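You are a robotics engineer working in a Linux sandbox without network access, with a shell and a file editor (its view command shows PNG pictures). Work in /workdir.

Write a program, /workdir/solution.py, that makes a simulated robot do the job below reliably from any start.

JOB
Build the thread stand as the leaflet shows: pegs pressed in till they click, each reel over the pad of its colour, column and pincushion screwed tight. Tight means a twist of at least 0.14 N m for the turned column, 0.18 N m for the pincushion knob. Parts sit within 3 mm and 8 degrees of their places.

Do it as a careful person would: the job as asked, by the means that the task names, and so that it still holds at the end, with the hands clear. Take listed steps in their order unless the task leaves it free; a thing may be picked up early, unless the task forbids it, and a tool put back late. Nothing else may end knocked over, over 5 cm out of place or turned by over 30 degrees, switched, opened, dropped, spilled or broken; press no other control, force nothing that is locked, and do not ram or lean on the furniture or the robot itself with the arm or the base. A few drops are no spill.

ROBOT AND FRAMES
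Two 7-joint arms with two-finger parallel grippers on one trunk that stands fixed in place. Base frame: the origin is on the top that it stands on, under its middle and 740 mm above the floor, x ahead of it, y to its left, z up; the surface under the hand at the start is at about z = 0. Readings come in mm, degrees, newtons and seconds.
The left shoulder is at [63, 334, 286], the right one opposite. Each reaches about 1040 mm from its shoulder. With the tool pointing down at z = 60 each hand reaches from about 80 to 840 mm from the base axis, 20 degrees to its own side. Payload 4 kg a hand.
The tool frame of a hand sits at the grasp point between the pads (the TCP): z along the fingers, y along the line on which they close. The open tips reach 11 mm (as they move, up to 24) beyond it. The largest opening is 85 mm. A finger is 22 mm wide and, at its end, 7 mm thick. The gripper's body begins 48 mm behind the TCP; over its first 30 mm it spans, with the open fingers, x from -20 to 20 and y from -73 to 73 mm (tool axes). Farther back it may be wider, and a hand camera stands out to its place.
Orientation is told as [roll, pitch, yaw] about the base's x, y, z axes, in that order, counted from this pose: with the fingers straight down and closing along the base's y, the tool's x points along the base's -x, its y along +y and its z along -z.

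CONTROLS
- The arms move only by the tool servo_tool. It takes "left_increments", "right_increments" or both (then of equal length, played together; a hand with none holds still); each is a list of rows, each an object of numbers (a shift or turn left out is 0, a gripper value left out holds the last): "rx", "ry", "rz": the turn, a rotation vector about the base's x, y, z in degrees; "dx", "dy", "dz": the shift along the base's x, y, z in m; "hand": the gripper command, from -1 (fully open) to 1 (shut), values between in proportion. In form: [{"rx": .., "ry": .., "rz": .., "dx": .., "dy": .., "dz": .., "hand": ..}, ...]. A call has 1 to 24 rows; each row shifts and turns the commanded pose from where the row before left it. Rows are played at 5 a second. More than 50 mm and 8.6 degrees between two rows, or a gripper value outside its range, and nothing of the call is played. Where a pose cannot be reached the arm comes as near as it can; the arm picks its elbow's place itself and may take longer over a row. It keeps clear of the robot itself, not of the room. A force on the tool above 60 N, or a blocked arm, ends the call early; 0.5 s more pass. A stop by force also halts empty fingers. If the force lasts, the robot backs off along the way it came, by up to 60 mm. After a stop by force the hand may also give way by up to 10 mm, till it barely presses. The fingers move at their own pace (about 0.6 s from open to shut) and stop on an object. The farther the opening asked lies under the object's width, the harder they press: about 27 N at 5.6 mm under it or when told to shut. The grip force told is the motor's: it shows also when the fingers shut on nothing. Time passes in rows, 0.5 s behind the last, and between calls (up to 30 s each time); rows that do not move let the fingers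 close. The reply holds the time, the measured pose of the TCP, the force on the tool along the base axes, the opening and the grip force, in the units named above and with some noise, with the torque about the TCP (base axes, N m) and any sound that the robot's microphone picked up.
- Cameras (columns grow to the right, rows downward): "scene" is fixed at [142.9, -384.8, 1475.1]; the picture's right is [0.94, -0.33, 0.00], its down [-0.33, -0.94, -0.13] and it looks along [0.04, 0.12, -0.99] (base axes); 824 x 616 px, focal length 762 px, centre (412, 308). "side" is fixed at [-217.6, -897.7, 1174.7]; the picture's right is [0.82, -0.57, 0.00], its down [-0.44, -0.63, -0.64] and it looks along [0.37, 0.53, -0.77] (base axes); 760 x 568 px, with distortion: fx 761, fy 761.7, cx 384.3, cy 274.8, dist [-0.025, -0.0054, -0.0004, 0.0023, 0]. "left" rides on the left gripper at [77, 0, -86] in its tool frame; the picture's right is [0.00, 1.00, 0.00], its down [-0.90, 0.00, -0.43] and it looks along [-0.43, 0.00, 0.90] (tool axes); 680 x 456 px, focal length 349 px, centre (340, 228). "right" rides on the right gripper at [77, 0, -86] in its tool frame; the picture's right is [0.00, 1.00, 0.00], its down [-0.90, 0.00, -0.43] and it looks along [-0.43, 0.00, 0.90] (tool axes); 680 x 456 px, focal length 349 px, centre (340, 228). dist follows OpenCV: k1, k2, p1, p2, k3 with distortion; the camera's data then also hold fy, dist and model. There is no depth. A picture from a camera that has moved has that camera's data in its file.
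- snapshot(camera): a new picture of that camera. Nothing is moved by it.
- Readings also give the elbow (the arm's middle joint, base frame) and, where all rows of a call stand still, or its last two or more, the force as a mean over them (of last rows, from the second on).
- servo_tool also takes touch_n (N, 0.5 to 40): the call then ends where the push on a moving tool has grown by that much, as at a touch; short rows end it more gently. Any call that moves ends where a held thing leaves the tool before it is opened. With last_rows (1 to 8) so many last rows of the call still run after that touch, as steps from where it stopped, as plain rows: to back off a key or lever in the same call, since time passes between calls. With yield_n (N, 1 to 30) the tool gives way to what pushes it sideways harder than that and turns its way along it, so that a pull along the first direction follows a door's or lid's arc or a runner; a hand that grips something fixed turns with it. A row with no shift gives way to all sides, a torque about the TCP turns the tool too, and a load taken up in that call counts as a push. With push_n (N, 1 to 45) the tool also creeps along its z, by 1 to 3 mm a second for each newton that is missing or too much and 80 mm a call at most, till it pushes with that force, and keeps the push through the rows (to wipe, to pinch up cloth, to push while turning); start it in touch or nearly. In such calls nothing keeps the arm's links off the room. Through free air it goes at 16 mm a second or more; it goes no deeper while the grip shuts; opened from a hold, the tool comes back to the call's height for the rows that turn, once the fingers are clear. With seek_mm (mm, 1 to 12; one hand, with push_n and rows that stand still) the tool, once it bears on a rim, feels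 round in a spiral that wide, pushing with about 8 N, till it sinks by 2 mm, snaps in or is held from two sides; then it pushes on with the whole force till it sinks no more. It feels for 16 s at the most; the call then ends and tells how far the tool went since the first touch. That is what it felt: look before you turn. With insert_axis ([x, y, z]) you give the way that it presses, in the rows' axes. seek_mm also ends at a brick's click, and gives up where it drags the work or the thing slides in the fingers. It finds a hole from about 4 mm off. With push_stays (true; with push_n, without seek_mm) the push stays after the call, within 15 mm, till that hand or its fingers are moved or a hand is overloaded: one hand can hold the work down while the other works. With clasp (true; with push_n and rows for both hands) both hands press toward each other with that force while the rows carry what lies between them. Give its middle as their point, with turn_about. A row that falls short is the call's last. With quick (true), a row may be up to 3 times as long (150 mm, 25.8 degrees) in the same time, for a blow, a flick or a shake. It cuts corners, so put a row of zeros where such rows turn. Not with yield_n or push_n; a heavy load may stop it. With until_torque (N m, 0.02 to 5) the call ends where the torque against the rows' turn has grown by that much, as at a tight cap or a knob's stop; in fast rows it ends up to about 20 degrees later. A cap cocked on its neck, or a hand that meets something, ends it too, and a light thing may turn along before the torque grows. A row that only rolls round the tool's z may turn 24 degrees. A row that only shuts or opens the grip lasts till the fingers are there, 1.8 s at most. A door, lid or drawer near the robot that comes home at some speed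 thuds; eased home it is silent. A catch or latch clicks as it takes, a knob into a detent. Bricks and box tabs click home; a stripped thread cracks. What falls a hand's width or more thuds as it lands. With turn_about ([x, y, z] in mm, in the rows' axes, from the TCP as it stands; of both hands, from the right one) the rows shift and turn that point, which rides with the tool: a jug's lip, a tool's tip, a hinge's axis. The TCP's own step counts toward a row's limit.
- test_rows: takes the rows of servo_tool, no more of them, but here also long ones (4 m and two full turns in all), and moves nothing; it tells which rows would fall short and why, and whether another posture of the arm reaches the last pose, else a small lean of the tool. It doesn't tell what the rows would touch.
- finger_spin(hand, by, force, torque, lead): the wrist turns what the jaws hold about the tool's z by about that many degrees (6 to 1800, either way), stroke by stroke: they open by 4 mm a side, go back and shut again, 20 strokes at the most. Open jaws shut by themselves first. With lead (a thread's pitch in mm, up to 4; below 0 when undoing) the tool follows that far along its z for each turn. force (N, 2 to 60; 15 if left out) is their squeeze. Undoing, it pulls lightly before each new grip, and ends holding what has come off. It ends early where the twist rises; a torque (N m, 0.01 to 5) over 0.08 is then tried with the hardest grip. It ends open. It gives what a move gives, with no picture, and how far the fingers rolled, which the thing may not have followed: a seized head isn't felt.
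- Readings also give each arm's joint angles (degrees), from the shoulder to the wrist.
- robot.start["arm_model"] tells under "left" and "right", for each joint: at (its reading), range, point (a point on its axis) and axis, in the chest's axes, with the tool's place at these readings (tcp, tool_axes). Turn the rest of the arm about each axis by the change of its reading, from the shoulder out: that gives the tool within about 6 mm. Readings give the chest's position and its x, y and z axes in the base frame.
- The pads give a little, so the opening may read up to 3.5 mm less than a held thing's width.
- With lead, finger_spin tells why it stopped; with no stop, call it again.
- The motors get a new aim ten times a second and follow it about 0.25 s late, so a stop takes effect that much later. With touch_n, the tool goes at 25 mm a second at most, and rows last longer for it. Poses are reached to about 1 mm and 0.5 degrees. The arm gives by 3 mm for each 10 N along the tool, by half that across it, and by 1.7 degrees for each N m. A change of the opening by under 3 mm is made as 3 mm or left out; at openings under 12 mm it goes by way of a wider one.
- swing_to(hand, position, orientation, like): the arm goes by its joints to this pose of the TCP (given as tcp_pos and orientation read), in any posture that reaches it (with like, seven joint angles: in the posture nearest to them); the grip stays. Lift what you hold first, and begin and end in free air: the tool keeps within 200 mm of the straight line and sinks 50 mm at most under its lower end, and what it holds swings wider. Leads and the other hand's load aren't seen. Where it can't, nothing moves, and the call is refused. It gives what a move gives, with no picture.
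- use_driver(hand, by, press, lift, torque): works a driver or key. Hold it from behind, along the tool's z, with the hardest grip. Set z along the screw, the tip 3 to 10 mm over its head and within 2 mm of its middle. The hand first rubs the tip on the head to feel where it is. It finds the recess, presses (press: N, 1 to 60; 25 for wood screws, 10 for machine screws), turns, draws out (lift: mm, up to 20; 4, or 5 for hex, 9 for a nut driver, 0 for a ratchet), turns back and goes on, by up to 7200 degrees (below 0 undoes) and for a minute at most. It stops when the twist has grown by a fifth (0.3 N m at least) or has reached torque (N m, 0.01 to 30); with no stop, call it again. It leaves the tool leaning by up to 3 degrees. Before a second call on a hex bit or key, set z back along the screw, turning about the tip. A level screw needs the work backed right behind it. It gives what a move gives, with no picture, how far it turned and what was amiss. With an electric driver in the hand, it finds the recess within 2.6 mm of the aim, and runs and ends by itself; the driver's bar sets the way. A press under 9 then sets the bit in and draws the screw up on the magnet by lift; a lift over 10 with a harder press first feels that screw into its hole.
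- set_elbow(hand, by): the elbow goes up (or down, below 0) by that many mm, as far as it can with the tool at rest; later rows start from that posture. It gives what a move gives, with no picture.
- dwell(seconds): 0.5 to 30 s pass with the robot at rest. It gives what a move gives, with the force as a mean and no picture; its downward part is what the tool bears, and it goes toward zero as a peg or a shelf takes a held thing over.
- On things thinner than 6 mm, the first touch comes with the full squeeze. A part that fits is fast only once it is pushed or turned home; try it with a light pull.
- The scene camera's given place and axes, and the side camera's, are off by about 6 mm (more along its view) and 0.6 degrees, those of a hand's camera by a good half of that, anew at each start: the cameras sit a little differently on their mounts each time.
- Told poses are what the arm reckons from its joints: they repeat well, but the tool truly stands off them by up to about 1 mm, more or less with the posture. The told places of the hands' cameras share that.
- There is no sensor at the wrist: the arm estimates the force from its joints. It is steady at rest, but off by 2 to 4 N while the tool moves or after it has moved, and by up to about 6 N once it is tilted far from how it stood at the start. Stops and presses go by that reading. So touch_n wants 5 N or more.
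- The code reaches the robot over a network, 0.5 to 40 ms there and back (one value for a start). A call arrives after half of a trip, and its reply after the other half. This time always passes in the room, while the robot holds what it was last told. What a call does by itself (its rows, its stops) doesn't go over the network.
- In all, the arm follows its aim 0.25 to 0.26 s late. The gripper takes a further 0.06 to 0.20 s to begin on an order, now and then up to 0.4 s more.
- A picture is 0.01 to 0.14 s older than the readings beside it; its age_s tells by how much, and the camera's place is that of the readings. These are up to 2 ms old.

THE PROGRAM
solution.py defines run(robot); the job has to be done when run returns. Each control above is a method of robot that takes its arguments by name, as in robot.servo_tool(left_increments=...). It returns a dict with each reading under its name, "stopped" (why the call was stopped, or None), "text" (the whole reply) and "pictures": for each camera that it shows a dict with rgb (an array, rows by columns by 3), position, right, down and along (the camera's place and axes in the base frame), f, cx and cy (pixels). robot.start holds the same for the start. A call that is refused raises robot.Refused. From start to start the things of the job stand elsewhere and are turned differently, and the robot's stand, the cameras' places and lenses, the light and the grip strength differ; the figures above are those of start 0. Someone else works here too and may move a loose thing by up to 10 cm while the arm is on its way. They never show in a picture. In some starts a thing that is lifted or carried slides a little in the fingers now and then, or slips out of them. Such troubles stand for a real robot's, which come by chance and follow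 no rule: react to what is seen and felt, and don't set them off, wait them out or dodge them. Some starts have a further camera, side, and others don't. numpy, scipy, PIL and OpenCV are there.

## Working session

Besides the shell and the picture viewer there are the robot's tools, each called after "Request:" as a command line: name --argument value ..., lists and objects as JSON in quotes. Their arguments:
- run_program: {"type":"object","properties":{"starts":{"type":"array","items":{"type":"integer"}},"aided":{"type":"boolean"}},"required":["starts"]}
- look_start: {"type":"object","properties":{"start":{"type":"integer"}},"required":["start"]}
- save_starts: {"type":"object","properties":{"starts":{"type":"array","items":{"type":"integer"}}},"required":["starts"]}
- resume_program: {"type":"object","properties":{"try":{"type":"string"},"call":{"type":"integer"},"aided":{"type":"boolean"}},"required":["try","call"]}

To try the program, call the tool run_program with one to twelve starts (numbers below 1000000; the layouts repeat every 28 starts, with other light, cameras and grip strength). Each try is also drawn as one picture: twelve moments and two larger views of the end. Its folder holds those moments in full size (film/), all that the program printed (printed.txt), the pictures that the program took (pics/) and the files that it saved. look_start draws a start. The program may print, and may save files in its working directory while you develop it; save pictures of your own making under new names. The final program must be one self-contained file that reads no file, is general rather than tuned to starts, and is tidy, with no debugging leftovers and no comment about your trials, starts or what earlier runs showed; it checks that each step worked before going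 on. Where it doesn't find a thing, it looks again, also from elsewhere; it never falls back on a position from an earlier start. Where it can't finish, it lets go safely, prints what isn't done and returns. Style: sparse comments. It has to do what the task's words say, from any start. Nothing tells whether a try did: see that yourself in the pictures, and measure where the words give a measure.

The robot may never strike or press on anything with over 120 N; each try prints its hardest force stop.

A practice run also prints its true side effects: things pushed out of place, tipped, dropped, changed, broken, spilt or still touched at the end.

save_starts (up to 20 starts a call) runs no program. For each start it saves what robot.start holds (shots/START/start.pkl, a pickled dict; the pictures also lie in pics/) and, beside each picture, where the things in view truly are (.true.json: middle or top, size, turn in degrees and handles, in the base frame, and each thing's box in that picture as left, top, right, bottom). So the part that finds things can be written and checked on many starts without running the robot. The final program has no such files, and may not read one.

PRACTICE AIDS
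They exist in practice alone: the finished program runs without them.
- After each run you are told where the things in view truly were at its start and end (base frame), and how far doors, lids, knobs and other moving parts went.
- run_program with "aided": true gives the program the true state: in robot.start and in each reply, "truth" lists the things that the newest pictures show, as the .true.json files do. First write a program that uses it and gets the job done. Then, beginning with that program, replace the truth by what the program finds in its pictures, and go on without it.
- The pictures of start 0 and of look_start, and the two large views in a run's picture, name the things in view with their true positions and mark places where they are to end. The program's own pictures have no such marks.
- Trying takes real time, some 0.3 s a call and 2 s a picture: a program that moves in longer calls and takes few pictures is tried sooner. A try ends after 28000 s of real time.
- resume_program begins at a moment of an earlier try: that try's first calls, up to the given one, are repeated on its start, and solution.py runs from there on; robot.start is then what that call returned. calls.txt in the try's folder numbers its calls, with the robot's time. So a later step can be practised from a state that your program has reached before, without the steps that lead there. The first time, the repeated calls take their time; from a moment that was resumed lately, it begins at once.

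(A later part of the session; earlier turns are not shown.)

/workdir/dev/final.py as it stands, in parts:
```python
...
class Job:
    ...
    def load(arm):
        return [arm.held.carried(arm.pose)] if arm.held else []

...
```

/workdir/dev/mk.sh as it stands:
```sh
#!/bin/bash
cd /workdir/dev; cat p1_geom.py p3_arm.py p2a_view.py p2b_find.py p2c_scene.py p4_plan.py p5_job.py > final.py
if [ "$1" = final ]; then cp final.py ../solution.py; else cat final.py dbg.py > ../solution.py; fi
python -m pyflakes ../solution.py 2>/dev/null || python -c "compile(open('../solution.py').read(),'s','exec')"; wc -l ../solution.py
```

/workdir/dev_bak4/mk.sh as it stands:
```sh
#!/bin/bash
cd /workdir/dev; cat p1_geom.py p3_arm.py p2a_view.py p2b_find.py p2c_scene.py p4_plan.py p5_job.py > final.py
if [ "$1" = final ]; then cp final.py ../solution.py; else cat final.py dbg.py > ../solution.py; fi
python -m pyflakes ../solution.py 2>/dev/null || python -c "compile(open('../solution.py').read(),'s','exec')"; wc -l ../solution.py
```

View /workdir/runs/045_start423/film.png

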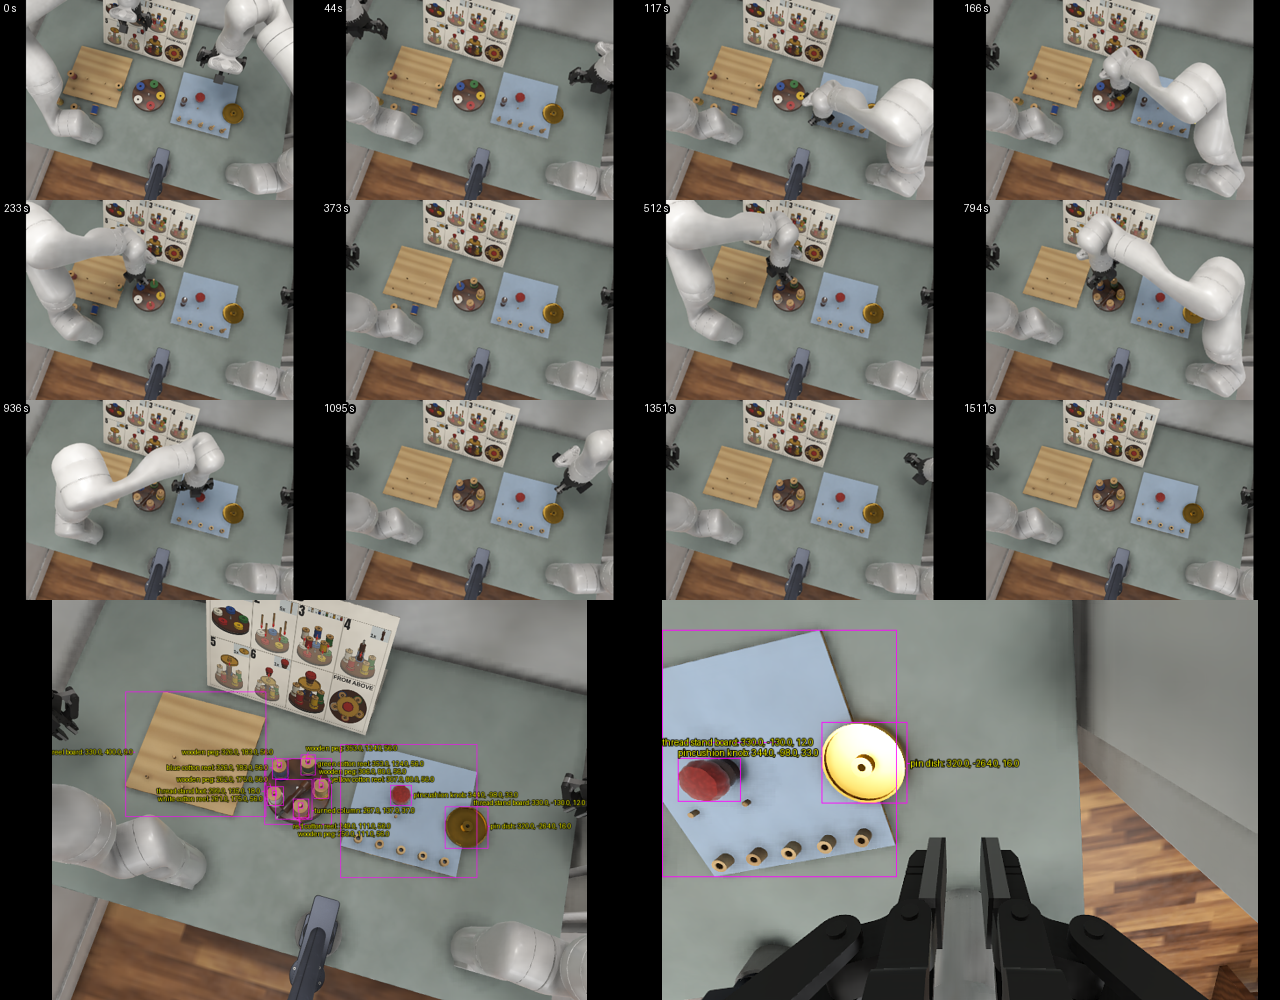

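```bash
cd /workdir; sed -n 345,378p runs/045_start423/calls.txt | tr '\n' ';'; echo; cat dev/mont.py | head -20; python - <<'E'
import cv2,numpy as np
d='/workdir/runs/045_start423/pics/'
ims=[]
for n in ['376_left','386_left','390_left','401_left','409_left','456_left']:
    im=cv2.imread(d+n+'.png'); cv2.putText(im,n,(5,25),0,0.8,(0,255,255),2); ims.append(im)
cv2.imwrite('/workdir/my/m423.png',np.vstack([np.hstack(ims[:3]),np.hstack(ims[3:])]))
E
cat dev/p2b_find.py
```

```text
345 526.8 s servo_tool;346 526.8 s snapshot;347 528.9 s servo_tool;348 530.8 s servo_tool;349 531.8 s servo_tool;350 531.8 s snapshot;351 533.4 s servo_tool;352 535.0 s servo_tool;353 535.7 s servo_tool;354 536.4 s servo_tool;355 541.3 s servo_tool;356 542.3 s servo_tool;357 543.6 s servo_tool;358 543.6 s test_rows;359 545.8 s servo_tool;360 545.8 s snapshot;361 547.0 s servo_tool;362 549.9 s servo_tool;363 550.6 s servo_tool;364 551.4 s servo_tool;365 552.1 s servo_tool;366 554.4 s finger_spin;367 555.8 s servo_tool;368 555.8 s snapshot;369 557.4 s servo_tool;370 558.5 s servo_tool;371 563.5 s swing_to;372 566.0 s servo_tool;373 567.6 s servo_tool;374 567.6 s snapshot;375 569.1 s servo_tool;376 569.2 s snapshot;377 571.1 s servo_tool;378 571.1 s snapshot;
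import sys,cv2,numpy as np
out,cols,w=sys.argv[1],int(sys.argv[2]),int(sys.argv[3])
ims=[]
for f in sys.argv[4:]:
    r=f.endswith(':r'); f=f[:-2] if r else f
    im=cv2.imread(f)
    if r: im=cv2.rotate(im,cv2.ROTATE_180)
    h=int(round(im.shape[0]*w/im.shape[1]))
    im=cv2.resize(im,(w,h),interpolation=cv2.INTER_AREA if w<im.shape[1] else cv2.INTER_CUBIC)
    cv2.putText(im,f.split('/')[-1][:-4],(5,18),0,0.55,(0,255,255),1); ims.append(im)
H=max(i.shape[0] for i in ims)
ims=[np.pad(i,((0,H-i.shape[0]),(0,0),(0,0))) for i in ims]
while len(ims)%cols: ims.append(np.zeros_like(ims[0]))
cv2.imwrite(out,np.vstack([np.hstack(ims[i:i+cols]) for i in range(0,len(ims),cols)]))


# ---------------------------------------------------------------- finding things

NAMES = list(MATERIALS)
CELL, BAY_DEPTH = 5.0, 170.0
CELLS = np.moveaxis(np.mgrid[-80:700:CELL, -1000:1100:CELL, 0:1][..., 0], 0, -1)


def tones(view):
    soft = cv2.resize(view.rgb.astype(np.float32), view.clear.shape[::-1], interpolation=cv2.INTER_AREA) + 4
    return np.log(soft[..., 0] / soft[..., 1]), np.log(soft[..., 2] / soft[..., 1]), np.log(soft.mean(2))


def note_tints(view):
    """Counts the tints of the ground before the robot, from which the camera's cast follows."""
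    a, b, _ = tones(view)
    ground = view.below(0)
    front = view.clear & (abs(ground[..., 0] - 220) < 200) & (abs(ground[..., 1]) < 450)
    view.eye.tints += np.histogram2d(a[front], b[front], 160, [[-0.8, 0.8]] * 2)[0]


def cast(eye):
    mass = np.sqrt(ndimage.gaussian_filter(eye.tints, 1.5))
    votes = sum(weight * ndimage.shift(mass, -100 * np.array(MATERIALS[name][:2]), order=1)
                for name, weight in (('table', 1.5), ('tray', 1), ('wood', 1)))[45:115, 45:115]
    return (np.array(np.unravel_index(votes.argmax(), votes.shape)) - 34.5) / 100


def likelihoods(view):
    a, b, light = tones(view)
    a, b = (tone - np.float32(shift) for tone, shift in zip((a, b), cast(view.eye)))
    table = view.clear & (np.hypot(a - MATERIALS['table'][0], b - MATERIALS['table'][1]) < 0.03)
    if table.sum() > 1000:
        view.eye.level = np.median(light[table])
    light -= view.eye.level
    for a0, b0, light0, rich, hue, bright in MATERIALS.values():
        cos, sin = (float(f(np.arctan2(b0, a0))) for f in (np.cos, np.sin))
        da, db = a - a0, b - b0
        far = ((da * cos + db * sin) / rich) ** 2 + ((db * cos - da * sin) / hue) ** 2 + ((light - light0) / bright) ** 2
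        yield (1 + far / 6) ** -4.5 / (rich * hue * bright) + 0.5


def labels(view):
    if view.labels is None:
        view.labels, best = np.zeros(view.clear.shape, np.uint8), 0
        for number, chance in enumerate(likelihoods(view)):
            view.labels[chance > best] = number
            best = np.maximum(best, chance)
    return view.labels


def odds(view, ground):
    """For each material and pixel, tenths of the log odds that it shows this material and not the ground."""
    if view.odds is None:
        chances = np.array([chance.astype(np.float16) for chance in likelihoods(view)])
        table, tray, wood = (chances[NAMES.index(name)] for name in ('table', 'tray', 'wood'))
        bare = np.maximum(np.maximum(table, tray), wood * ground.on_board('wood', view.below(BOARD_TOP), 3))
        other = 0.8 * bare.astype(np.float32) + 0.2 * chances.mean(0, np.float32)
        view.odds = np.array([(10 * np.clip(np.log(chance / other), -2, 3) * view.clear).astype(np.int8) for chance in chances])
    return view.odds


def explain(things, views, ground):
    """Takes the colours of known things out of the odds, so that nothing else is found in them."""
    for view, thing in itertools.product(views, things):
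        row, column = np.nonzero(view.silhouette([thing.cloud()], 5))
        shown = odds(view, ground)[:, row, column]
        own = np.maximum(shown[np.unique(thing.shape.patches[3])].max(0), 0)
        view.odds[:, row, column] = np.maximum(shown - own, np.minimum(shown, -3))


class Ground:
    """The table's side edges, the leaflet's lower edge, the bays of bare table beside it and the two boards.

    The edges also keep what was seen earlier, and stay within any wall that a hand has felt.
    """

    def __init__(self, views, earlier=None):
        votes, seen = np.zeros((len(NAMES), *CELLS.shape[:2])), np.zeros(CELLS.shape[:2])
        for view in views:
            cells = view.cells(view.project(CELLS + UP * BOARD_TOP / 2))
            votes += view.clear[cells] & (labels(view)[cells] == np.arange(len(NAMES))[:, None, None])
            seen += view.clear[cells]
        share = dict(zip(NAMES, votes / np.maximum(seen, 1)))
        x, y = CELLS[:, 0, 0], CELLS[0, :, 1]
        counts = dict(zip(NAMES, votes[:, (x > 40) & (x < 340)].sum(1)))
        table = counts['table'] > 2.3 * (counts['steel'] + counts['white'] + counts['white pad']) + 12
        strips, _ = ndimage.label(ndimage.binary_closing(ndimage.binary_opening(table, np.ones(4)) | (abs(y) < 380), np.ones(65)))
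        span = [*y[strips == strips[y == 0]], *((earlier.right, earlier.left) if earlier else ())]
        self.felt = earlier.felt if earlier else [-np.inf, np.inf]
        self.right, self.left = np.clip([min(span), max(span)], *self.felt)
        inside = (CELLS[..., 1] > self.right) & (CELLS[..., 1] < self.left)
        self.boards = {}
        for name in ('tray', 'wood'):
            mask = ndimage.binary_fill_holes(ndimage.binary_closing(inside & (share[name] > 0.4), np.ones((3, 3))))
            patches, count = ndimage.label(ndimage.binary_opening(mask, np.ones((10, 10))))
            if count:
                patch = CELLS[patches == 1 + np.bincount(patches.ravel())[1:].argmax()]
                middle, size, turn = cv2.minAreaRect(patch[:, :2].astype(np.float32))
                self.boards[name] = Board([*middle, 0], turn, np.array(size) + CELL)
        paper = ndimage.binary_closing(share['white pad'] + share['white'] + share['steel'] > 0.5, np.ones((1, 9)))
        rows = x[((paper & inside & (abs(CELLS[..., 1] - self.middle()) < 300)).sum(1) * CELL > 150) & (x > 250)]
        self.far = max(self.corners()[:, 0].max(), rows.min() - 25 if len(rows) else 0)
        bare = share['table'][abs(x - self.far - 110) < 55].mean(0) > 0.7
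        bare = ndimage.binary_closing(bare | ~inside[0], np.ones(25))
        depths = np.clip(2 * CELL * ndimage.distance_transform_edt(bare) - 40, 0, BAY_DEPTH)
        self.bays = np.maximum(depths, earlier.bays if earlier else 0)

    def fit_boards(self, views):
        """Fits the boards, so far known from their colours, to the edges."""
        for name, rough in self.boards.items():
            def moved(x):
                return Board(rough.base + [x[0], x[1], 0], (rough.turn + 45) % 90 - 45 + x[2])

            x, support = fit(lambda x: [moved(x)], [6, 6, 2], views, slack=7.0)
            self.boards[name] = moved(x) if support > 0.55 else rough

    def corners(self):
        return np.concatenate([board.corners for board in self.boards.values()] or [[[300, 0]]])

    def middle(self):
        return self.corners()[:, 1].mean()

    def on_board(self, name, points, margin):
        return self.boards[name].covers(points, margin) if name in self.boards else np.zeros(points.shape[:-1], bool)

    def height(self, points, margin=1.0):
        return BOARD_TOP * (self.on_board('tray', points, margin) | self.on_board('wood', points, margin))

    def bearing(self, thing):
        """The thing, raised if it seems to have sunk in."""
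        cloud = thing.cloud()
        return thing.at(thing.base + UP * max((self.height(cloud, -4) - cloud[:, 2]).max() - 0.5, 0))

    def bay(self, y):
        """How far the table is free beyond the leaflet's lower edge."""
        return np.interp(y, CELLS[0, :, 1], self.bays)

    def holds(self, points, margin=0.0):
        y = points[..., 1]
        return (points[..., 0] < self.far + self.bay(y) + 25 - margin) & (y > self.right + margin) & (y < self.left - margin)

    def spots(self):
        """Places on the bare table, away from its edges and the boards."""
        cells = CELLS[::5, ::5].reshape(-1, 3)
        return cells[self.holds(cells, 80) & (self.height(cells, 40) == 0) & (cells[:, 0] > 80) & (cells[:, 0] < self.far - 55)]


def evidence(things, view, ground, shifts, others=()):
    """The things' patches that the view shows: their area, and their summed odds at each shift along the ground."""
    place = view.camera()[0]
    columns = []
    for thing in things:
        points, normals, areas, materials = thing.shape.patches
        axes = frame(thing.axis)
        points = thing.base + points @ axes.T
        facing = (unit(place - points) * (normals @ axes.T)).sum(1)
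        columns.append([column[facing > 0.1] for column in (points, areas * facing, materials)])
    points, areas, materials = (np.concatenate(column) for column in zip(*columns))
    seen = view.sees(points, [*things, *others])
    middle = things[0].middle
    row, column = view.cells(view.project(points[seen]) + (view.project(middle + shifts) - view.project(middle))[:, None])
    return areas[seen].sum(), odds(view, ground)[materials[seen], row, column] @ areas[seen] / 10


def best_views(views, point, others, most=4):
    """The nearest views that show the point."""
    probes = point + 12 * np.concatenate([flat(np.arange(4) * 90.0), [UP]])
    shown = [(view.sees(probes, others).mean() / np.linalg.norm(view.camera()[0] - point), i) for i, view in enumerate(views)]
    return [views[i] for worth, i in sorted(shown, reverse=True)[:most] if worth > 0]


def likeness(things, views, ground, others=()):
    """The mean odds over what the views show of the things, and that area."""
    area, total = np.sum([[area, total[0]] for area, total in
                          (evidence(things, view, ground, np.zeros((1, 3)), others) for view in views)], 0)
    return total / max(area, 1.0), area / len(views)


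def seeds(shape, views, ground, others, margin):
    """Places where the views show the shape's chief material, on the ground or on top of other things."""
    found, region = np.zeros(CELLS.shape[:2]), ground.holds(CELLS, margin - 40)
    tops = np.zeros(found.shape)
    for other in others:
        tops = np.maximum(tops, other.cloud()[:, 2].max() * (gap(CELLS, other.middle) < other.shape.radius + 20))
    low = min(shape.radius, shape.height / 2)
    for height in {shape.height / 2, *np.arange(low, tops.max() + low + 1, max(1.5 * low, 8))}:
        cells = region & ((height <= tops + low) | (height == shape.height / 2))
        places, votes, seen = CELLS[cells] + UP * (ground.height(CELLS[cells], 0) + height)[:, None], 0.0, 0.5
        for view in views:
            pixels = view.cells(view.project(places))
            votes, seen = votes + np.maximum(odds(view, ground)[NAMES.index(shape.key)][pixels] - 5, 0), seen + view.clear[pixels]
        found[cells] = np.maximum(found[cells], votes / seen)
    blur = max(shape.radius / 2, 3) / CELL
    found = ndimage.gaussian_filter(found, blur) - ndimage.gaussian_filter(found, 4 * blur)
    peaks = (found == ndimage.maximum_filter(found, 5)) & (found > 0.7) & ground.holds(CELLS, margin) & (CELLS[..., 0] > -50)
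    places = CELLS[peaks][np.argsort(-found[peaks])]
    return places + UP * ground.height(places, 0)[:, None]


def surroundings(point, views, others):
    """The views that show the point best, and the things round it."""
    near = [other for other in others if gap(other.middle, point) < 160]
    return best_views(views, point, [other for other in near if other.shape is not DISC]), near


def best_posture(postures, seed, views, ground, near):
    """The posture (a list of things round the origin) that suits the colours best, moved to its place near the seed."""
    shifts = np.mgrid[-6:7, -6:7, 0:1].reshape(3, -1).T * np.clip(postures[0][0].shape.radius / 7, 2.0, 4.0)
    options = []
    for posture in postures:
        things = [thing.at(thing.base + seed) for thing in posture]
        total = sum(evidence(things, view, ground, shifts, near)[1] for view in views)
        options.append((total.max(), [thing.at(thing.base + shifts[total.argmax()]) for thing in things]))
    return max(options, key=lambda option: option[0])[1]


def tumbled(name, shape, seed, views, ground, near):
    """The few postures near the seed, at any height and tilt, that suit the colours best."""
    chance = np.random.default_rng(0)
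    picked = chance.permutation(len(shape.patches[0]))[:160]
    points, normals, areas, materials = (column[picked] for column in shape.patches)
    span = max(shape.radius, shape.height / 2)
    near = [other for other in near if gap(other.cloud(), seed).min() < span + 15 or gap(other.middle, seed) < other.shape.radius]
    top = max([seed[2]] + [other.cloud()[:, 2].max() for other in near])
    middles = chance.uniform(seed - [0.7 * span, 0.7 * span, 0], [*(seed[:2] + 0.7 * span), top + span], (1600, 3))
    axes = unit(chance.normal(size=(1600, 3)))
    for spread in np.geomspace(0.35, 0.04, 9):
        across = unit(np.cross(axes, [0.31, 0.52, 0.8]))
        frames = np.stack([across, np.cross(axes, across), axes], 1)
        offsets, outward = (points - UP * shape.height / 2) @ frames, normals @ frames
        middles[:, 2] = np.maximum(middles[:, 2], ground.height(middles, -span) - 1 - offsets[..., 2].min(1))
        core = middles[:, None] + 0.85 * offsets
        totals = -sum(other.shape.contains((core - other.base) @ frame(other.axis)) @ areas for other in near) * 40.0 * len(views)
        for view in views:
            facing = np.maximum(outward @ unit(view.camera()[0] - middles)[..., None], 0)[..., 0]
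            row, column = view.cells(view.project(middles[:, None] + offsets))
            totals = totals + (odds(view, ground)[materials, row, column] * facing) @ areas
        ranks, leaders = np.argsort(-totals), []
        while len(ranks) and len(leaders) < 12:
            leaders.append(ranks[0])
            alike = axes[ranks] @ axes[ranks[0]]
            alike = (abs(alike) if shape.reversible else alike) > 0.9
            ranks = ranks[~alike | (np.linalg.norm(middles[ranks] - middles[ranks[0]], axis=1) > span / 2)]
        best = [Thing(name, shape, middles[i] - axes[i] * shape.height / 2, axes[i]) for i in leaders[:3]]
        parents, moved = np.repeat(leaders, 40), np.arange(40 * len(leaders))[:, None] % 40 > 0
        middles = middles[parents] + moved * chance.normal(size=(len(parents), 3)) * spread * span * 0.6
        axes = unit(axes[parents] + moved * chance.normal(size=(len(parents), 3)) * spread)
    return best


def lying(name, shape, turn):
    """The part on its side round the origin."""
    axis = about(flat(turn), shape.lies) @ UP
    lowest = (shape.corners @ [-np.hypot(*axis[:2]), axis[2]]).min()
    return Thing(name, shape, -axis * [1, 1, 0] * shape.height / 2 - UP * lowest, axis)


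def resting(name, shape):
    """The usual ways in which a loose part stands or lies round the origin."""
    yield [Thing(name, shape, np.zeros(3))] + [Thing('socket', SOCKET, np.zeros(3))] * (shape is PEG)
    if shape.lies and shape is not PEG:
        yield from ([lying(name, shape, turn)] for turn in np.arange(0, 180 if shape.reversible else 360, 15.0))


def levelled(thing, ground):
    """The part standing or lying flat on the ground, if it nearly does."""
    shape, spot = thing.shape, thing.middle * [1, 1, 0] + UP * ground.height(thing.middle, 0)
    for plain in [thing.at(np.zeros(3), UP)] + ([lying(thing.name, shape, heading(thing.axis) + 90)] if shape.lies else []):
        if angle(plain.axis, thing.axis) < 6 and abs(plain.middle[2] + spot[2] - thing.middle[2]) < 3.5:
            return plain.at(plain.base + spot)
    return None


def refine(things, views, others, shift=3.0, rise=2.0, tilt=8.0):
    """Fits a part, and whatever stands upright with it, to the edges."""
    part, axes = things[0], frame(things[0].axis)

    def build(x):
        axis = unit(part.axis + axes[:, :2] @ np.radians(x[3:]))
        return [part.at(part.middle + x[:3] - axis * part.shape.height / 2, axis)] + [t.at(t.base + x[:3]) for t in things[1:]]

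    x, support = fit(build, [shift, shift, rise, tilt, tilt], views, others, slack=shift)
    return build(x), support


def best_refit(part, view, others):
    """Fits a loose part in a close view; a reel or the dish may turn out to lean on something."""
    thing = part[0]

    def stood(axis):
        return [thing.at(thing.middle - axis * thing.shape.height / 2, axis)]

    guesses, tilt = [part], 4.0
    if thing.shape is DISH or (thing.shape in REELS.values() and thing.tilt < 50):
        lean = 7.0 if thing.shape is DISH else 13.0
        guesses += [stood(UP)] + [stood(about(flat(turn), lean) @ UP) for turn in (0.0, 90.0, 180.0, 270.0)]
    if thing.shape is KNOB and thing.tilt < 7:
        guesses, tilt = [stood(UP)], 0.1
    fits = [refine(refine(guess, [view], others, 4.0, 1.5, tilt)[0], [view], others, 1.5, 1.0, tilt / 2) for guess in guesses]
    return max(fits, key=lambda entry: entry[1] + 0.03 * (entry is fits[0]))


def fit_held(held, view, touched=False):
    """Where the part lies between the pads, and the support for that; a touch has settled how far it has slid."""
    down, pads = -unit(view.pose[1][2] * [1, 0, 1]), UP * (tip_reach(held.shape.width) - 10)

    def fitted(slide, tilt):
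        def build(x):
            turn = about(SIDEWAYS, tilt + x[3])
            shift = np.cross(down, SIDEWAYS) * x[0] + SIDEWAYS * x[1] + down * (slide + x[2])
            return [held.at(pads + turn @ (held.base - pads) + shift, turn @ held.axis).carried(view.pose)]

        x, support = fit(build, [2.0 if touched else 1.0, 0.4, 0.6 if touched else 1.5, 2.0], [view])
        return build(x)[0].relative(view.pose), support - 0.04 * sum([slide != 0, slide < -4, tilt != 0])

    fits = []
    for tilt in (0, 6, -6, 12, -12, 20, -20):
        if all(support < 0.7 for _, support in fits):
            fits += [fitted(slide, tilt) for slide in ((0,) if touched else (0, 4, 8, 12, 17, -4, -8, -12))]
    return max(fits, key=lambda entry: entry[1])


def fit_height(thing, view, others, span):
    """How high a part sits on its upright axis, and the support for that."""
    fits = []
    for lift in np.arange(0, span + 1, 4.0):
        x, support = fit(lambda x: [thing.at(thing.base + UP * lift + x)], [0.4, 0.4, 2.0], [view], others, 2.0)
        fits.append((thing.at(thing.base + UP * lift + x), support))
    return max(fits, key=lambda entry: entry[1] + 0.04 * (entry is fits[0]))


class Sighting:
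    """A part (with its socket, if it has one) fitted to some views, and how well they bear it out."""

    def __init__(self, things, views, ground, near, seated=False):
        self.views, self.near = views, near
        self.things, _ = refine(things, views, near)
        part, beside = self.things[0], near + self.things[1:]
        part = part.flipped() if part.shape.reversible and part.tilt > 90 else part
        plain = levelled(part, ground)
        self.things[:1], self.support = refine([plain or part], views, beside, 1.5, 1.0, 2.0)
        self.like, self.area = likeness(self.things[:1], views, ground, beside)
        self.part = self.things[0] = ground.bearing(self.things[0])
        printed = not ground.holds(part.middle, 15) and (not plain or (part.shape is PEG and part.tilt < 50))
        self.likely = self.support > (0.6 if part.shape is PEG else 0.5) and self.like > 0 and not printed
        self.clear = bool(plain or seated or things[1:]) and self.support > 0.68 and self.like > 0.3
        self.clear |= bool(seated or things[1:]) and self.support > 0.5 and self.like > 1.3
        self.prior = 1.1 if plain or things[1:] else 0.55 if part.shape is DISH and part.tilt > 90 else 1.0

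    def worth(self, like=None):
        like = min(self.like if like is None else like, 2)
        return self.prior * self.support ** 2 * (like + 1) * np.sqrt(self.area * len(self.views))


def sightings(name, shape, views, ground, others, most, thorough):
    """The likeliest places for such a part: in the usual postures or, if thorough, in any."""
    found = []
    for margin in (15, -20)[:1 + thorough]:
        places = [seed for seed in seeds(shape, views, ground, others, margin) if margin > 0 or not ground.holds(seed, 15)]
        for seed in places[:most]:
            chosen, near = surroundings(seed + UP * shape.height / 2, views, others)
            if len(chosen) > thorough:
                postures = [best_posture(list(resting(name, shape)), seed, chosen, ground, near)]
                postures += [[thing] for thing in tumbled(name, shape, seed, chosen, ground, near)] if thorough else []
                found += [Sighting(things, chosen, ground, near) for things in postures]
        found = [sighting for sighting in found if (sighting.likely if thorough else sighting.clear)]
        if any(sighting.support > 0.68 for sighting in found):
            break
    return distinct(found)


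def distinct(found):
    kept = []
    for sighting in sorted(found, key=lambda sighting: -sighting.worth()):
        if all(np.linalg.norm(sighting.part.middle - other.part.middle) > sighting.part.shape.radius + 8 for other in kept):
            kept.append(sighting)
    return kept


def sort_reels(colours, views, ground, others, thorough):
    """The reels of these colours; each colour goes to the reel that it suits best, given the rest."""
    found = distinct([s for c in colours for s in sightings(c + ' reel', REELS[c], views, ground, others, 4 if thorough else 6, thorough)])
    reels = [[Thing(c + ' reel', REELS[c], s.part.base, s.part.axis) for c in colours] for s in found]
    likes = [np.array([likeness([reel], s.views, ground, s.near)[0] for reel in row]) for row, s in zip(reels, found)]
    worths = [[s.worth(like) * (like > max(0, row.max() - 0.3)) for like in row] for row, s in zip(likes, found)]
    for i, k in zip(*linear_sum_assignment(worths, maximize=True)) if found else []:
        if worths[i][k] > 0:
            found[i].part = found[i].things[0] = reels[i][k]
            yield found[i]
```

View /workdir/my/m423.png

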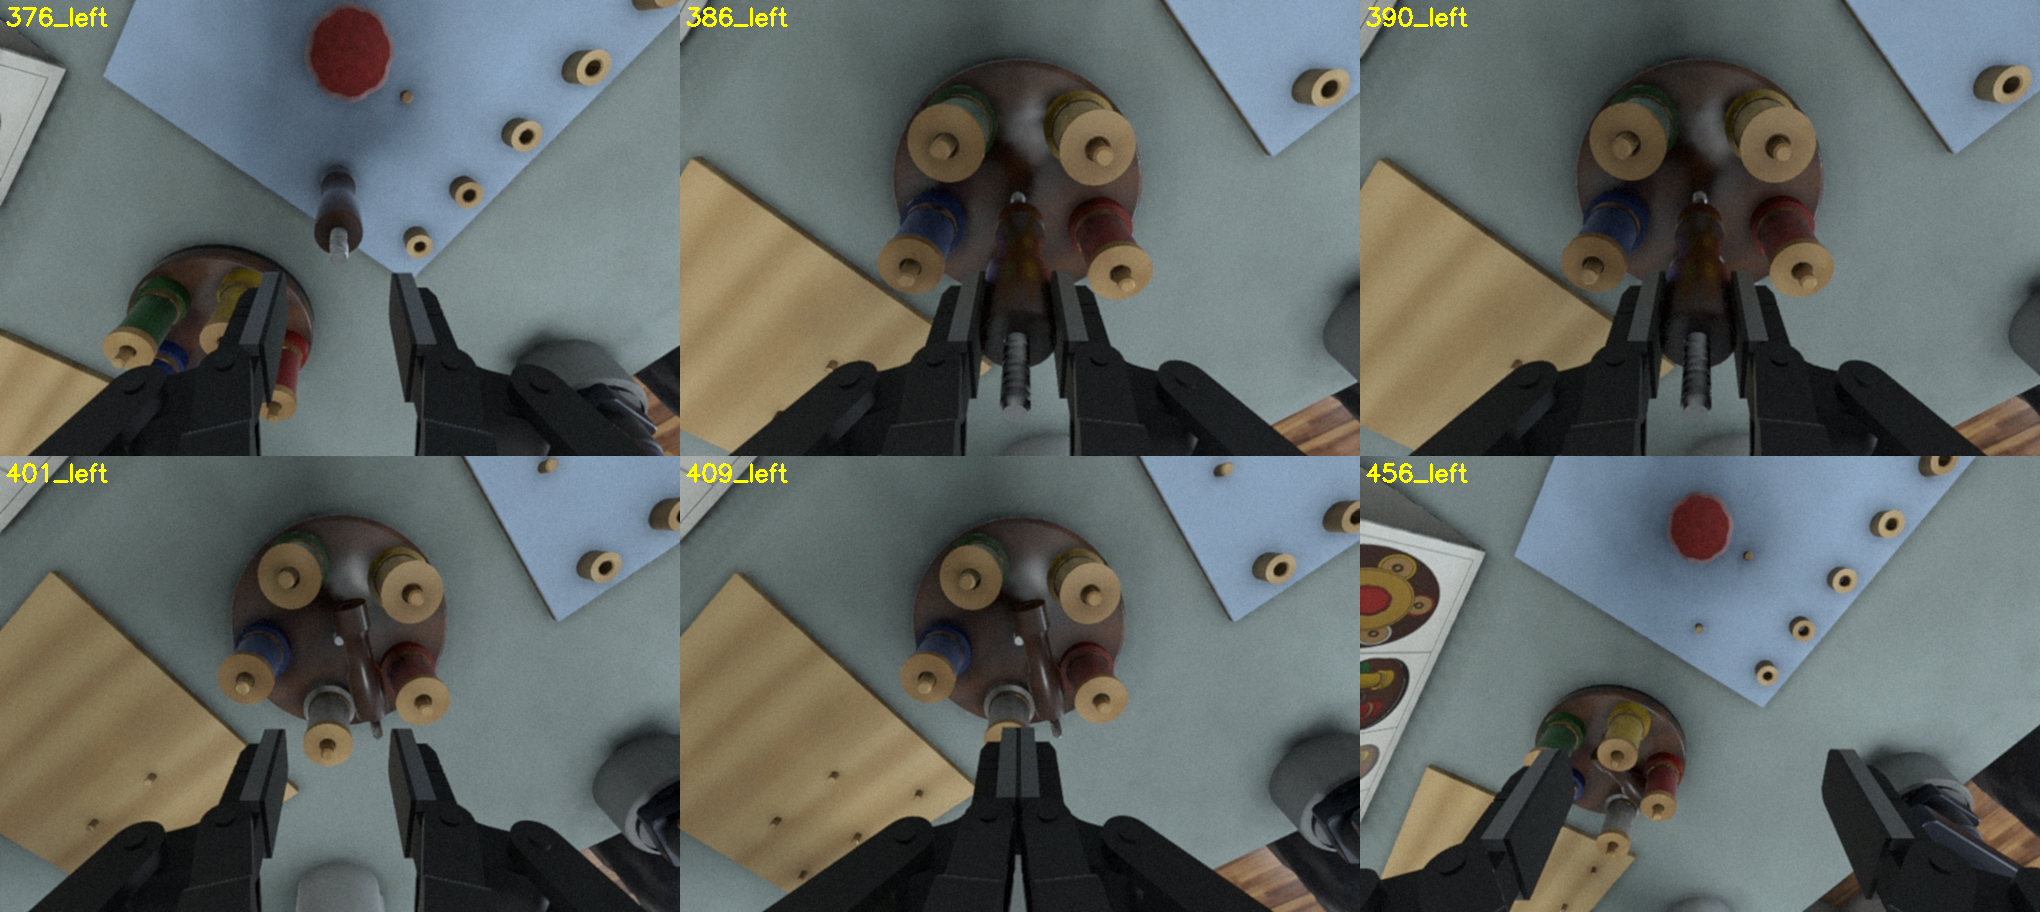

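```bash
cd /workdir; cp -r dev dev_bak6; dev/mk.sh; cat dev/mkres.sh dev/res.py dev/show.sh dev/inject.py
```

```text
2120 ../solution.py
#!/bin/bash
# mkres.sh "PRESET expr" UPTO [extra file]
cd /workdir/dev; ./mk.sh >/dev/null; cat res.py >> ../solution.py; echo "PRESET = lambda s: $1; UPTO = $2" >> ../solution.py; [ -n "$3" ] && cat $3 >> ../solution.py; python3 -m py_compile ../solution.py && echo built

# ---- resume
_init = Job.__init__
def _i(self, robot):
    if 'arm_model' not in robot.start: robot.start['arm_model'] = {'left': {'point': [[60, 330, 0]]}, 'right': {'point': [[60, -330, 0]]}}
    _init(self, robot)
    _S['link'] = self.link
    for s in STEPS:
        if PRESET(s): self.scene.mounted[s] = s.home; self.done.append(s)
    self.unfold = self.recover
    def build(_b=self.build):
        keep = _G['STAGES']
        class Stages(tuple):
            def __iter__(s):
                import sys
                if sys._getframe(1).f_code.co_name == 'build': return iter([[x for x in st if not PRESET(x)] for st in keep[:UPTO]])
                return iter(keep)
        _G['STAGES'] = Stages(keep); _b()
    self.build = build
Job.__init__ = _i
show () 
{ 
    grep -v "   pic" $1/log.txt | awk -F'[][]' -v a=$2 -v b=$3 '$2>=a && $2<=b' | sed "s/<run_path>.//; s/stopped in row/row/; s/'in build', 'in g', //; s/'in g', //g; s/  */ /g" | cut -c1-${4:-210}
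}

# ---- fault injection
_rng = np.random.default_rng(); _count = collections.Counter()
_travel = Arm.travel
def _tv(self, poses, opening=None):
    import sys
    names = [f.name for f in traceback.extract_stack()]
    if self.held and ('carry' in names or 'take' in names) and _count[self.held.name] < 2 and sum(_count.values()) < 4:
        p = {'peg': .12, 'column': .35, 'dish': .35, 'knob': .35}.get(self.held.name, .14) * (0.3 if 'take' in names else 1)
        if _rng.random() < p:
            _count[self.held.name] += 1
            fine = [pose for a, b in zip([self.aim] + poses, poses) for pose in self.line(a, b, 49.0, 8.4)]
            k = int(_rng.integers(len(fine) // 2 if 'take' in names else 1, len(fine) + 1)); k = min(k, len(fine) - 1)
            if k > 20: self.follow(fine[:k - 18]); fine = fine[k - 18:]; k = 18
            part = fine[:k + 3]; part += part[-1:] * (k + 4 - len(part))
            rows = self.rows(part); rows[k]['hand'] = 1 - 2 * (self.held.shape.width + 7) / 85
            self.link.call('servo_tool', **{self.name + '_increments': rows}); self.aim = self.pose; self.parked = False
            LOG('INJECT drop', self.held.name, self.pose[0]); self.jaws(0.0)
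            if not self.grips(self.held.shape, self.read('width')): raise Stopped('injected')
            return _travel(self, [self.aim] + fine[k + 3:] + poses[-1:], opening)
    return _travel(self, poses, opening)
Arm.travel = _tv
```

Request:
run_program --starts '[423]' --aided true

```text
start 423: the program ran to its end; ended at 1002 s after 470 calls; force stops 0; side effects: none; picture: runs/046_start423/film.png
truly, at the start (base frame, mm): thread stand foot middle [299.0, 135.0, 18.0], turned -65.0 degrees; red cotton reel middle [292.0, 510.0, 31.0], turned 12.0 degrees; yellow cotton reel middle [156.0, 530.0, 23.0], turned -125.0 degrees; green cotton reel middle [296.0, 276.0, 31.0], turned -26.0 degrees; blue cotton reel middle [162.0, 356.0, 16.0], turned 95.0 degrees; white cotton reel middle [147.0, 441.0, 23.0], turned 33.0 degrees; pin dish middle [319.0, -264.0, 16.0], turned 177.0 degrees; wooden peg middle [225.0, -30.0, 42.0], turned -90.0 degrees; wooden peg middle [225.0, -80.0, 42.0], turned -90.0 degrees; wooden peg middle [225.0, -130.0, 42.0], turned -90.0 degrees; wooden peg middle [225.0, -180.0, 42.0], turned -90.0 degrees; wooden peg middle [225.0, -230.0, 42.0], turned -90.0 degrees; turned column middle [300.0, -30.0, 63.0], turned -90.0 degrees; pincushion knob middle [344.0, -98.0, 33.0], turned -113.0 degrees; thread stand leaflet middle [589.0, 220.0, 133.0], turned -93.0 degrees; reel board middle [330.0, 400.0, 9.0], turned -90.0 degrees
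truly, at the end (base frame, mm): thread stand foot middle [299.0, 135.0, 18.0], turned -65.0 degrees; red cotton reel middle [250.0, 111.0, 56.0], turned -40.0 degrees; yellow cotton reel middle [307.0, 80.0, 56.0], turned 134.0 degrees; green cotton reel middle [354.0, 124.0, 56.0], turned -25.0 degrees; blue cotton reel middle [326.0, 182.0, 56.0], turned 106.0 degrees; white cotton reel middle [262.0, 174.0, 56.0], turned 77.0 degrees; pin dish middle [299.0, 135.0, 115.0], turned -158.0 degrees; wooden peg middle [250.0, 111.0, 56.0], turned -78.0 degrees; wooden peg middle [306.0, 80.0, 56.0], turned -95.0 degrees; wooden peg middle [353.0, 124.0, 56.0], turned -78.0 degrees; wooden peg middle [262.0, 175.0, 56.0], turned -28.0 degrees; turned column middle [299.0, 135.0, 77.0], turned -87.0 degrees; pincushion knob middle [299.0, 135.0, 148.0], turned -91.0 degrees; reel board middle [330.0, 400.0, 9.0], turned -90.0 degrees; thread stand board middle [331.0, -130.0, 12.0], turned -90.0 degrees
Setback: the left arm stopped in row 5 (left hand): the held thing left the tool.
Setback: the left arm stopped in row 4 (left hand): the held thing left the tool.
Setback: the right arm stopped in row 4 (right hand): the held thing left the tool.
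The thread stand is built.
sim 1002 s, real 1297 s
```

```bash
cd /workdir; cat > solution.py <<'E'
def run(robot):
    s = robot.start
    print(s.get('stopped'), {k: s[k] for k in s if k.startswith('left_') and k[5:] in ('tcp_pos', 'orientation', 'ft_force', 'width', 'grasp_force')})
    for cam in ('left', 'scene', 'side'):
        r = robot.snapshot(camera=cam)
        print(cam, [{k: t[k] for k in t if k in ('name', 'centre', 'tilt', 'top')} for t in r.get('truth') or [] if 'column' in t['name'] or 'foot' in t['name']])
E
for n in 376 386 390 401; do python -c "
import json;d=json.load(open('/workdir/runs/045_start423/pics/${n}_left.json'));print($n,d.get('position'),d.get('along'))"; done; sed -n 334,345p runs/045_start423/calls.txt | tr '\n' ';'
```

```text
376 [348.2, -90.7, 252.0] [-0.2667, 0.3415, -0.9012]
386 [355.5, 80.4, 229.5] [-0.3148, 0.3069, -0.8983]
390 [353.7, 80.8, 231.4] [-0.3037, 0.3111, -0.9006]
401 [358.0, 88.4, 266.7] [-0.3323, 0.2699, -0.9038]
334 512.4 s test_rows;335 515.2 s servo_tool;336 515.2 s snapshot;337 516.2 s servo_tool;338 519.7 s servo_tool;339 520.5 s servo_tool;340 521.2 s servo_tool;341 521.9 s servo_tool;342 523.0 s servo_tool;343 524.4 s servo_tool;344 524.5 s test_rows;345 526.8 s servo_tool;
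```

Request:
resume_program --try "045_start423" --call 345 --aided true

```text
start 423: the program ran to its end; ended at 527 s after 3 calls; force stops 0; side effects: st column is still touched; picture: runs/047_start423/film.png
truly, at the start (base frame, mm): thread stand foot middle [299.0, 135.0, 18.0], turned -65.0 degrees; red cotton reel middle [292.0, 510.0, 31.0], turned 12.0 degrees; yellow cotton reel middle [156.0, 530.0, 23.0], turned -125.0 degrees; green cotton reel middle [296.0, 276.0, 31.0], turned -26.0 degrees; blue cotton reel middle [162.0, 356.0, 16.0], turned 95.0 degrees; white cotton reel middle [147.0, 441.0, 23.0], turned 33.0 degrees; pin dish middle [319.0, -264.0, 16.0], turned 177.0 degrees; wooden peg middle [225.0, -30.0, 42.0], turned -90.0 degrees; wooden peg middle [225.0, -80.0, 42.0], turned -90.0 degrees; wooden peg middle [225.0, -130.0, 42.0], turned -90.0 degrees; wooden peg middle [225.0, -180.0, 42.0], turned -90.0 degrees; wooden peg middle [225.0, -230.0, 42.0], turned -90.0 degrees; turned column middle [300.0, -30.0, 63.0], turned -90.0 degrees; pincushion knob middle [344.0, -98.0, 33.0], turned -113.0 degrees; thread stand leaflet middle [589.0, 220.0, 133.0], turned -93.0 degrees; reel board middle [330.0, 400.0, 9.0], turned -90.0 degrees
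truly, at the end (base frame, mm): thread stand foot middle [299.0, 135.0, 18.0], turned -65.0 degrees; red cotton reel middle [250.0, 111.0, 56.0], turned -43.0 degrees; yellow cotton reel middle [307.0, 80.0, 56.0], turned 135.0 degrees; green cotton reel middle [353.0, 124.0, 56.0], turned -21.0 degrees; blue cotton reel middle [326.0, 183.0, 56.0], turned 150.0 degrees; white cotton reel middle [261.0, 174.0, 56.0], turned 5.0 degrees; pin dish middle [320.0, -264.0, 16.0], turned 177.0 degrees; wooden peg middle [250.0, 111.0, 56.0], turned -60.0 degrees; wooden peg middle [306.0, 80.0, 56.0], turned -93.0 degrees; wooden peg middle [353.0, 124.0, 56.0], turned -79.0 degrees; wooden peg middle [326.0, 183.0, 56.0], turned -48.0 degrees; wooden peg middle [262.0, 175.0, 56.0], turned -71.0 degrees; turned column middle [300.0, 134.0, 115.0], turned -82.0 degrees; pincushion knob middle [344.0, -98.0, 33.0], turned -113.0 degrees; thread stand leaflet middle [589.0, 220.0, 133.0], turned -93.0 degrees; thread stand board middle [330.0, -130.0, 12.0], turned -90.0 degrees
None {'left_tcp_pos': [299.9, 134.0, 143.8], 'left_orientation': [0.3, -0.7, 135.3], 'left_ft_force': [0.4, -0.8, -0.6], 'left_width': 24.9, 'left_grasp_force': 27.6}
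left [{'name': 'thread stand foot', 'centre': [299.0, 135.0, 18.0], 'tilt': 0}, {'name': 'turned column', 'centre': [300.0, 134.0, 115.0], 'tilt': 1}]
scene [{'name': 'thread stand foot', 'centre': [299.0, 135.0, 18.0], 'tilt': 0}, {'name': 'turned column', 'centre': [300.0, 134.0, 115.0], 'tilt': 1}]
side [{'name': 'thread stand foot', 'centre': [299.0, 135.0, 18.0], 'tilt': 0}, {'name': 'turned column', 'centre': [300.0, 134.0, 115.0], 'tilt': 1}]
```

Request:
resume_program --try "045_start423" --call 348 --aided true

```text
start 423: the program ran to its end; ended at 531 s after 3 calls; force stops 0; side effects: st column is still touched; picture: runs/048_start423/film.png
truly, at the start (base frame, mm): thread stand foot middle [299.0, 135.0, 18.0], turned -65.0 degrees; red cotton reel middle [292.0, 510.0, 31.0], turned 12.0 degrees; yellow cotton reel middle [156.0, 530.0, 23.0], turned -125.0 degrees; green cotton reel middle [296.0, 276.0, 31.0], turned -26.0 degrees; blue cotton reel middle [162.0, 356.0, 16.0], turned 95.0 degrees; white cotton reel middle [147.0, 441.0, 23.0], turned 33.0 degrees; pin dish middle [319.0, -264.0, 16.0], turned 177.0 degrees; wooden peg middle [225.0, -30.0, 42.0], turned -90.0 degrees; wooden peg middle [225.0, -80.0, 42.0], turned -90.0 degrees; wooden peg middle [225.0, -130.0, 42.0], turned -90.0 degrees; wooden peg middle [225.0, -180.0, 42.0], turned -90.0 degrees; wooden peg middle [225.0, -230.0, 42.0], turned -90.0 degrees; turned column middle [300.0, -30.0, 63.0], turned -90.0 degrees; pincushion knob middle [344.0, -98.0, 33.0], turned -113.0 degrees; thread stand leaflet middle [589.0, 220.0, 133.0], turned -93.0 degrees; reel board middle [330.0, 400.0, 9.0], turned -90.0 degrees
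truly, at the end (base frame, mm): thread stand foot middle [299.0, 135.0, 18.0], turned -65.0 degrees; red cotton reel middle [250.0, 111.0, 56.0], turned -43.0 degrees; yellow cotton reel middle [307.0, 80.0, 56.0], turned 135.0 degrees; green cotton reel middle [353.0, 124.0, 56.0], turned -21.0 degrees; blue cotton reel middle [326.0, 183.0, 56.0], turned 150.0 degrees; white cotton reel middle [261.0, 174.0, 56.0], turned 5.0 degrees; pin dish middle [320.0, -264.0, 16.0], turned 177.0 degrees; wooden peg middle [250.0, 111.0, 56.0], turned -60.0 degrees; wooden peg middle [306.0, 80.0, 56.0], turned -93.0 degrees; wooden peg middle [353.0, 124.0, 56.0], turned -79.0 degrees; wooden peg middle [326.0, 183.0, 56.0], turned -48.0 degrees; wooden peg middle [262.0, 175.0, 56.0], turned -71.0 degrees; turned column middle [294.0, 127.0, 90.0], turned -82.0 degrees; pincushion knob middle [344.0, -98.0, 33.0], turned -113.0 degrees; thread stand board middle [330.0, -130.0, 12.0], turned -90.0 degrees; reel board middle [330.0, 400.0, 9.0], turned -90.0 degrees
stopped in row 7 (left hand): the force on the tool changed by as much as was asked; the commanded pose now lies on the row's line, as far along as the tool got {'left_tcp_pos': [292.3, 129.0, 119.2], 'left_orientation': [0.3, 4.5, 135.4], 'left_ft_force': [-0.1, 0.8, 0.3], 'left_width': 24.9, 'left_grasp_force': 27.6}
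left [{'name': 'thread stand foot', 'centre': [299.0, 135.0, 18.0], 'tilt': 0}, {'name': 'turned column', 'centre': [294.0, 127.0, 90.0], 'tilt': 5}]
scene [{'name': 'thread stand foot', 'centre': [299.0, 135.0, 18.0], 'tilt': 0}, {'name': 'turned column', 'centre': [294.0, 127.0, 90.0], 'tilt': 5}]
side [{'name': 'thread stand foot', 'centre': [299.0, 135.0, 18.0], 'tilt': 0}, {'name': 'turned column', 'centre': [294.0, 127.0, 90.0], 'tilt': 5}]
```

Request:
resume_program --try "045_start423" --call 355 --aided true

```text
start 423: the program ran to its end; ended at 541 s after 3 calls; force stops 0; side effects: st column is still touched; picture: runs/049_start423/film.png
truly, at the start (base frame, mm): thread stand foot middle [299.0, 135.0, 18.0], turned -65.0 degrees; red cotton reel middle [292.0, 510.0, 31.0], turned 12.0 degrees; yellow cotton reel middle [156.0, 530.0, 23.0], turned -125.0 degrees; green cotton reel middle [296.0, 276.0, 31.0], turned -26.0 degrees; blue cotton reel middle [162.0, 356.0, 16.0], turned 95.0 degrees; white cotton reel middle [147.0, 441.0, 23.0], turned 33.0 degrees; pin dish middle [319.0, -264.0, 16.0], turned 177.0 degrees; wooden peg middle [225.0, -30.0, 42.0], turned -90.0 degrees; wooden peg middle [225.0, -80.0, 42.0], turned -90.0 degrees; wooden peg middle [225.0, -130.0, 42.0], turned -90.0 degrees; wooden peg middle [225.0, -180.0, 42.0], turned -90.0 degrees; wooden peg middle [225.0, -230.0, 42.0], turned -90.0 degrees; turned column middle [300.0, -30.0, 63.0], turned -90.0 degrees; pincushion knob middle [344.0, -98.0, 33.0], turned -113.0 degrees; thread stand leaflet middle [589.0, 220.0, 133.0], turned -93.0 degrees; reel board middle [330.0, 400.0, 9.0], turned -90.0 degrees
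truly, at the end (base frame, mm): thread stand foot middle [299.0, 135.0, 18.0], turned -65.0 degrees; red cotton reel middle [250.0, 111.0, 56.0], turned -43.0 degrees; yellow cotton reel middle [307.0, 80.0, 56.0], turned 135.0 degrees; green cotton reel middle [353.0, 124.0, 56.0], turned -21.0 degrees; blue cotton reel middle [326.0, 183.0, 56.0], turned 150.0 degrees; white cotton reel middle [261.0, 174.0, 56.0], turned 5.0 degrees; pin dish middle [320.0, -264.0, 16.0], turned 177.0 degrees; wooden peg middle [250.0, 111.0, 56.0], turned -60.0 degrees; wooden peg middle [306.0, 80.0, 56.0], turned -93.0 degrees; wooden peg middle [353.0, 124.0, 56.0], turned -79.0 degrees; wooden peg middle [326.0, 183.0, 56.0], turned -48.0 degrees; wooden peg middle [262.0, 175.0, 56.0], turned -71.0 degrees; turned column middle [304.0, 131.0, 81.0], turned -84.0 degrees; pincushion knob middle [344.0, -98.0, 33.0], turned -113.0 degrees; reel board middle [330.0, 400.0, 9.0], turned -90.0 degrees; thread stand board middle [330.0, -130.0, 12.0], turned -90.0 degrees
None {'left_tcp_pos': [296.4, 137.6, 108.1], 'left_orientation': [-0.3, 19.1, 134.7], 'left_ft_force': [0.3, 0.3, 0.3], 'left_width': 24.9, 'left_grasp_force': 27.6}
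left [{'name': 'thread stand foot', 'centre': [299.0, 135.0, 18.0], 'tilt': 0}, {'name': 'turned column', 'centre': [303.0, 131.0, 81.0], 'tilt': 19}]
scene [{'name': 'thread stand foot', 'centre': [299.0, 135.0, 18.0], 'tilt': 0}, {'name': 'turned column', 'centre': [304.0, 131.0, 80.0], 'tilt': 19}]
side [{'name': 'thread stand foot', 'centre': [299.0, 135.0, 18.0], 'tilt': 0}, {'name': 'turned column', 'centre': [304.0, 131.0, 81.0], 'tilt': 19}]
```

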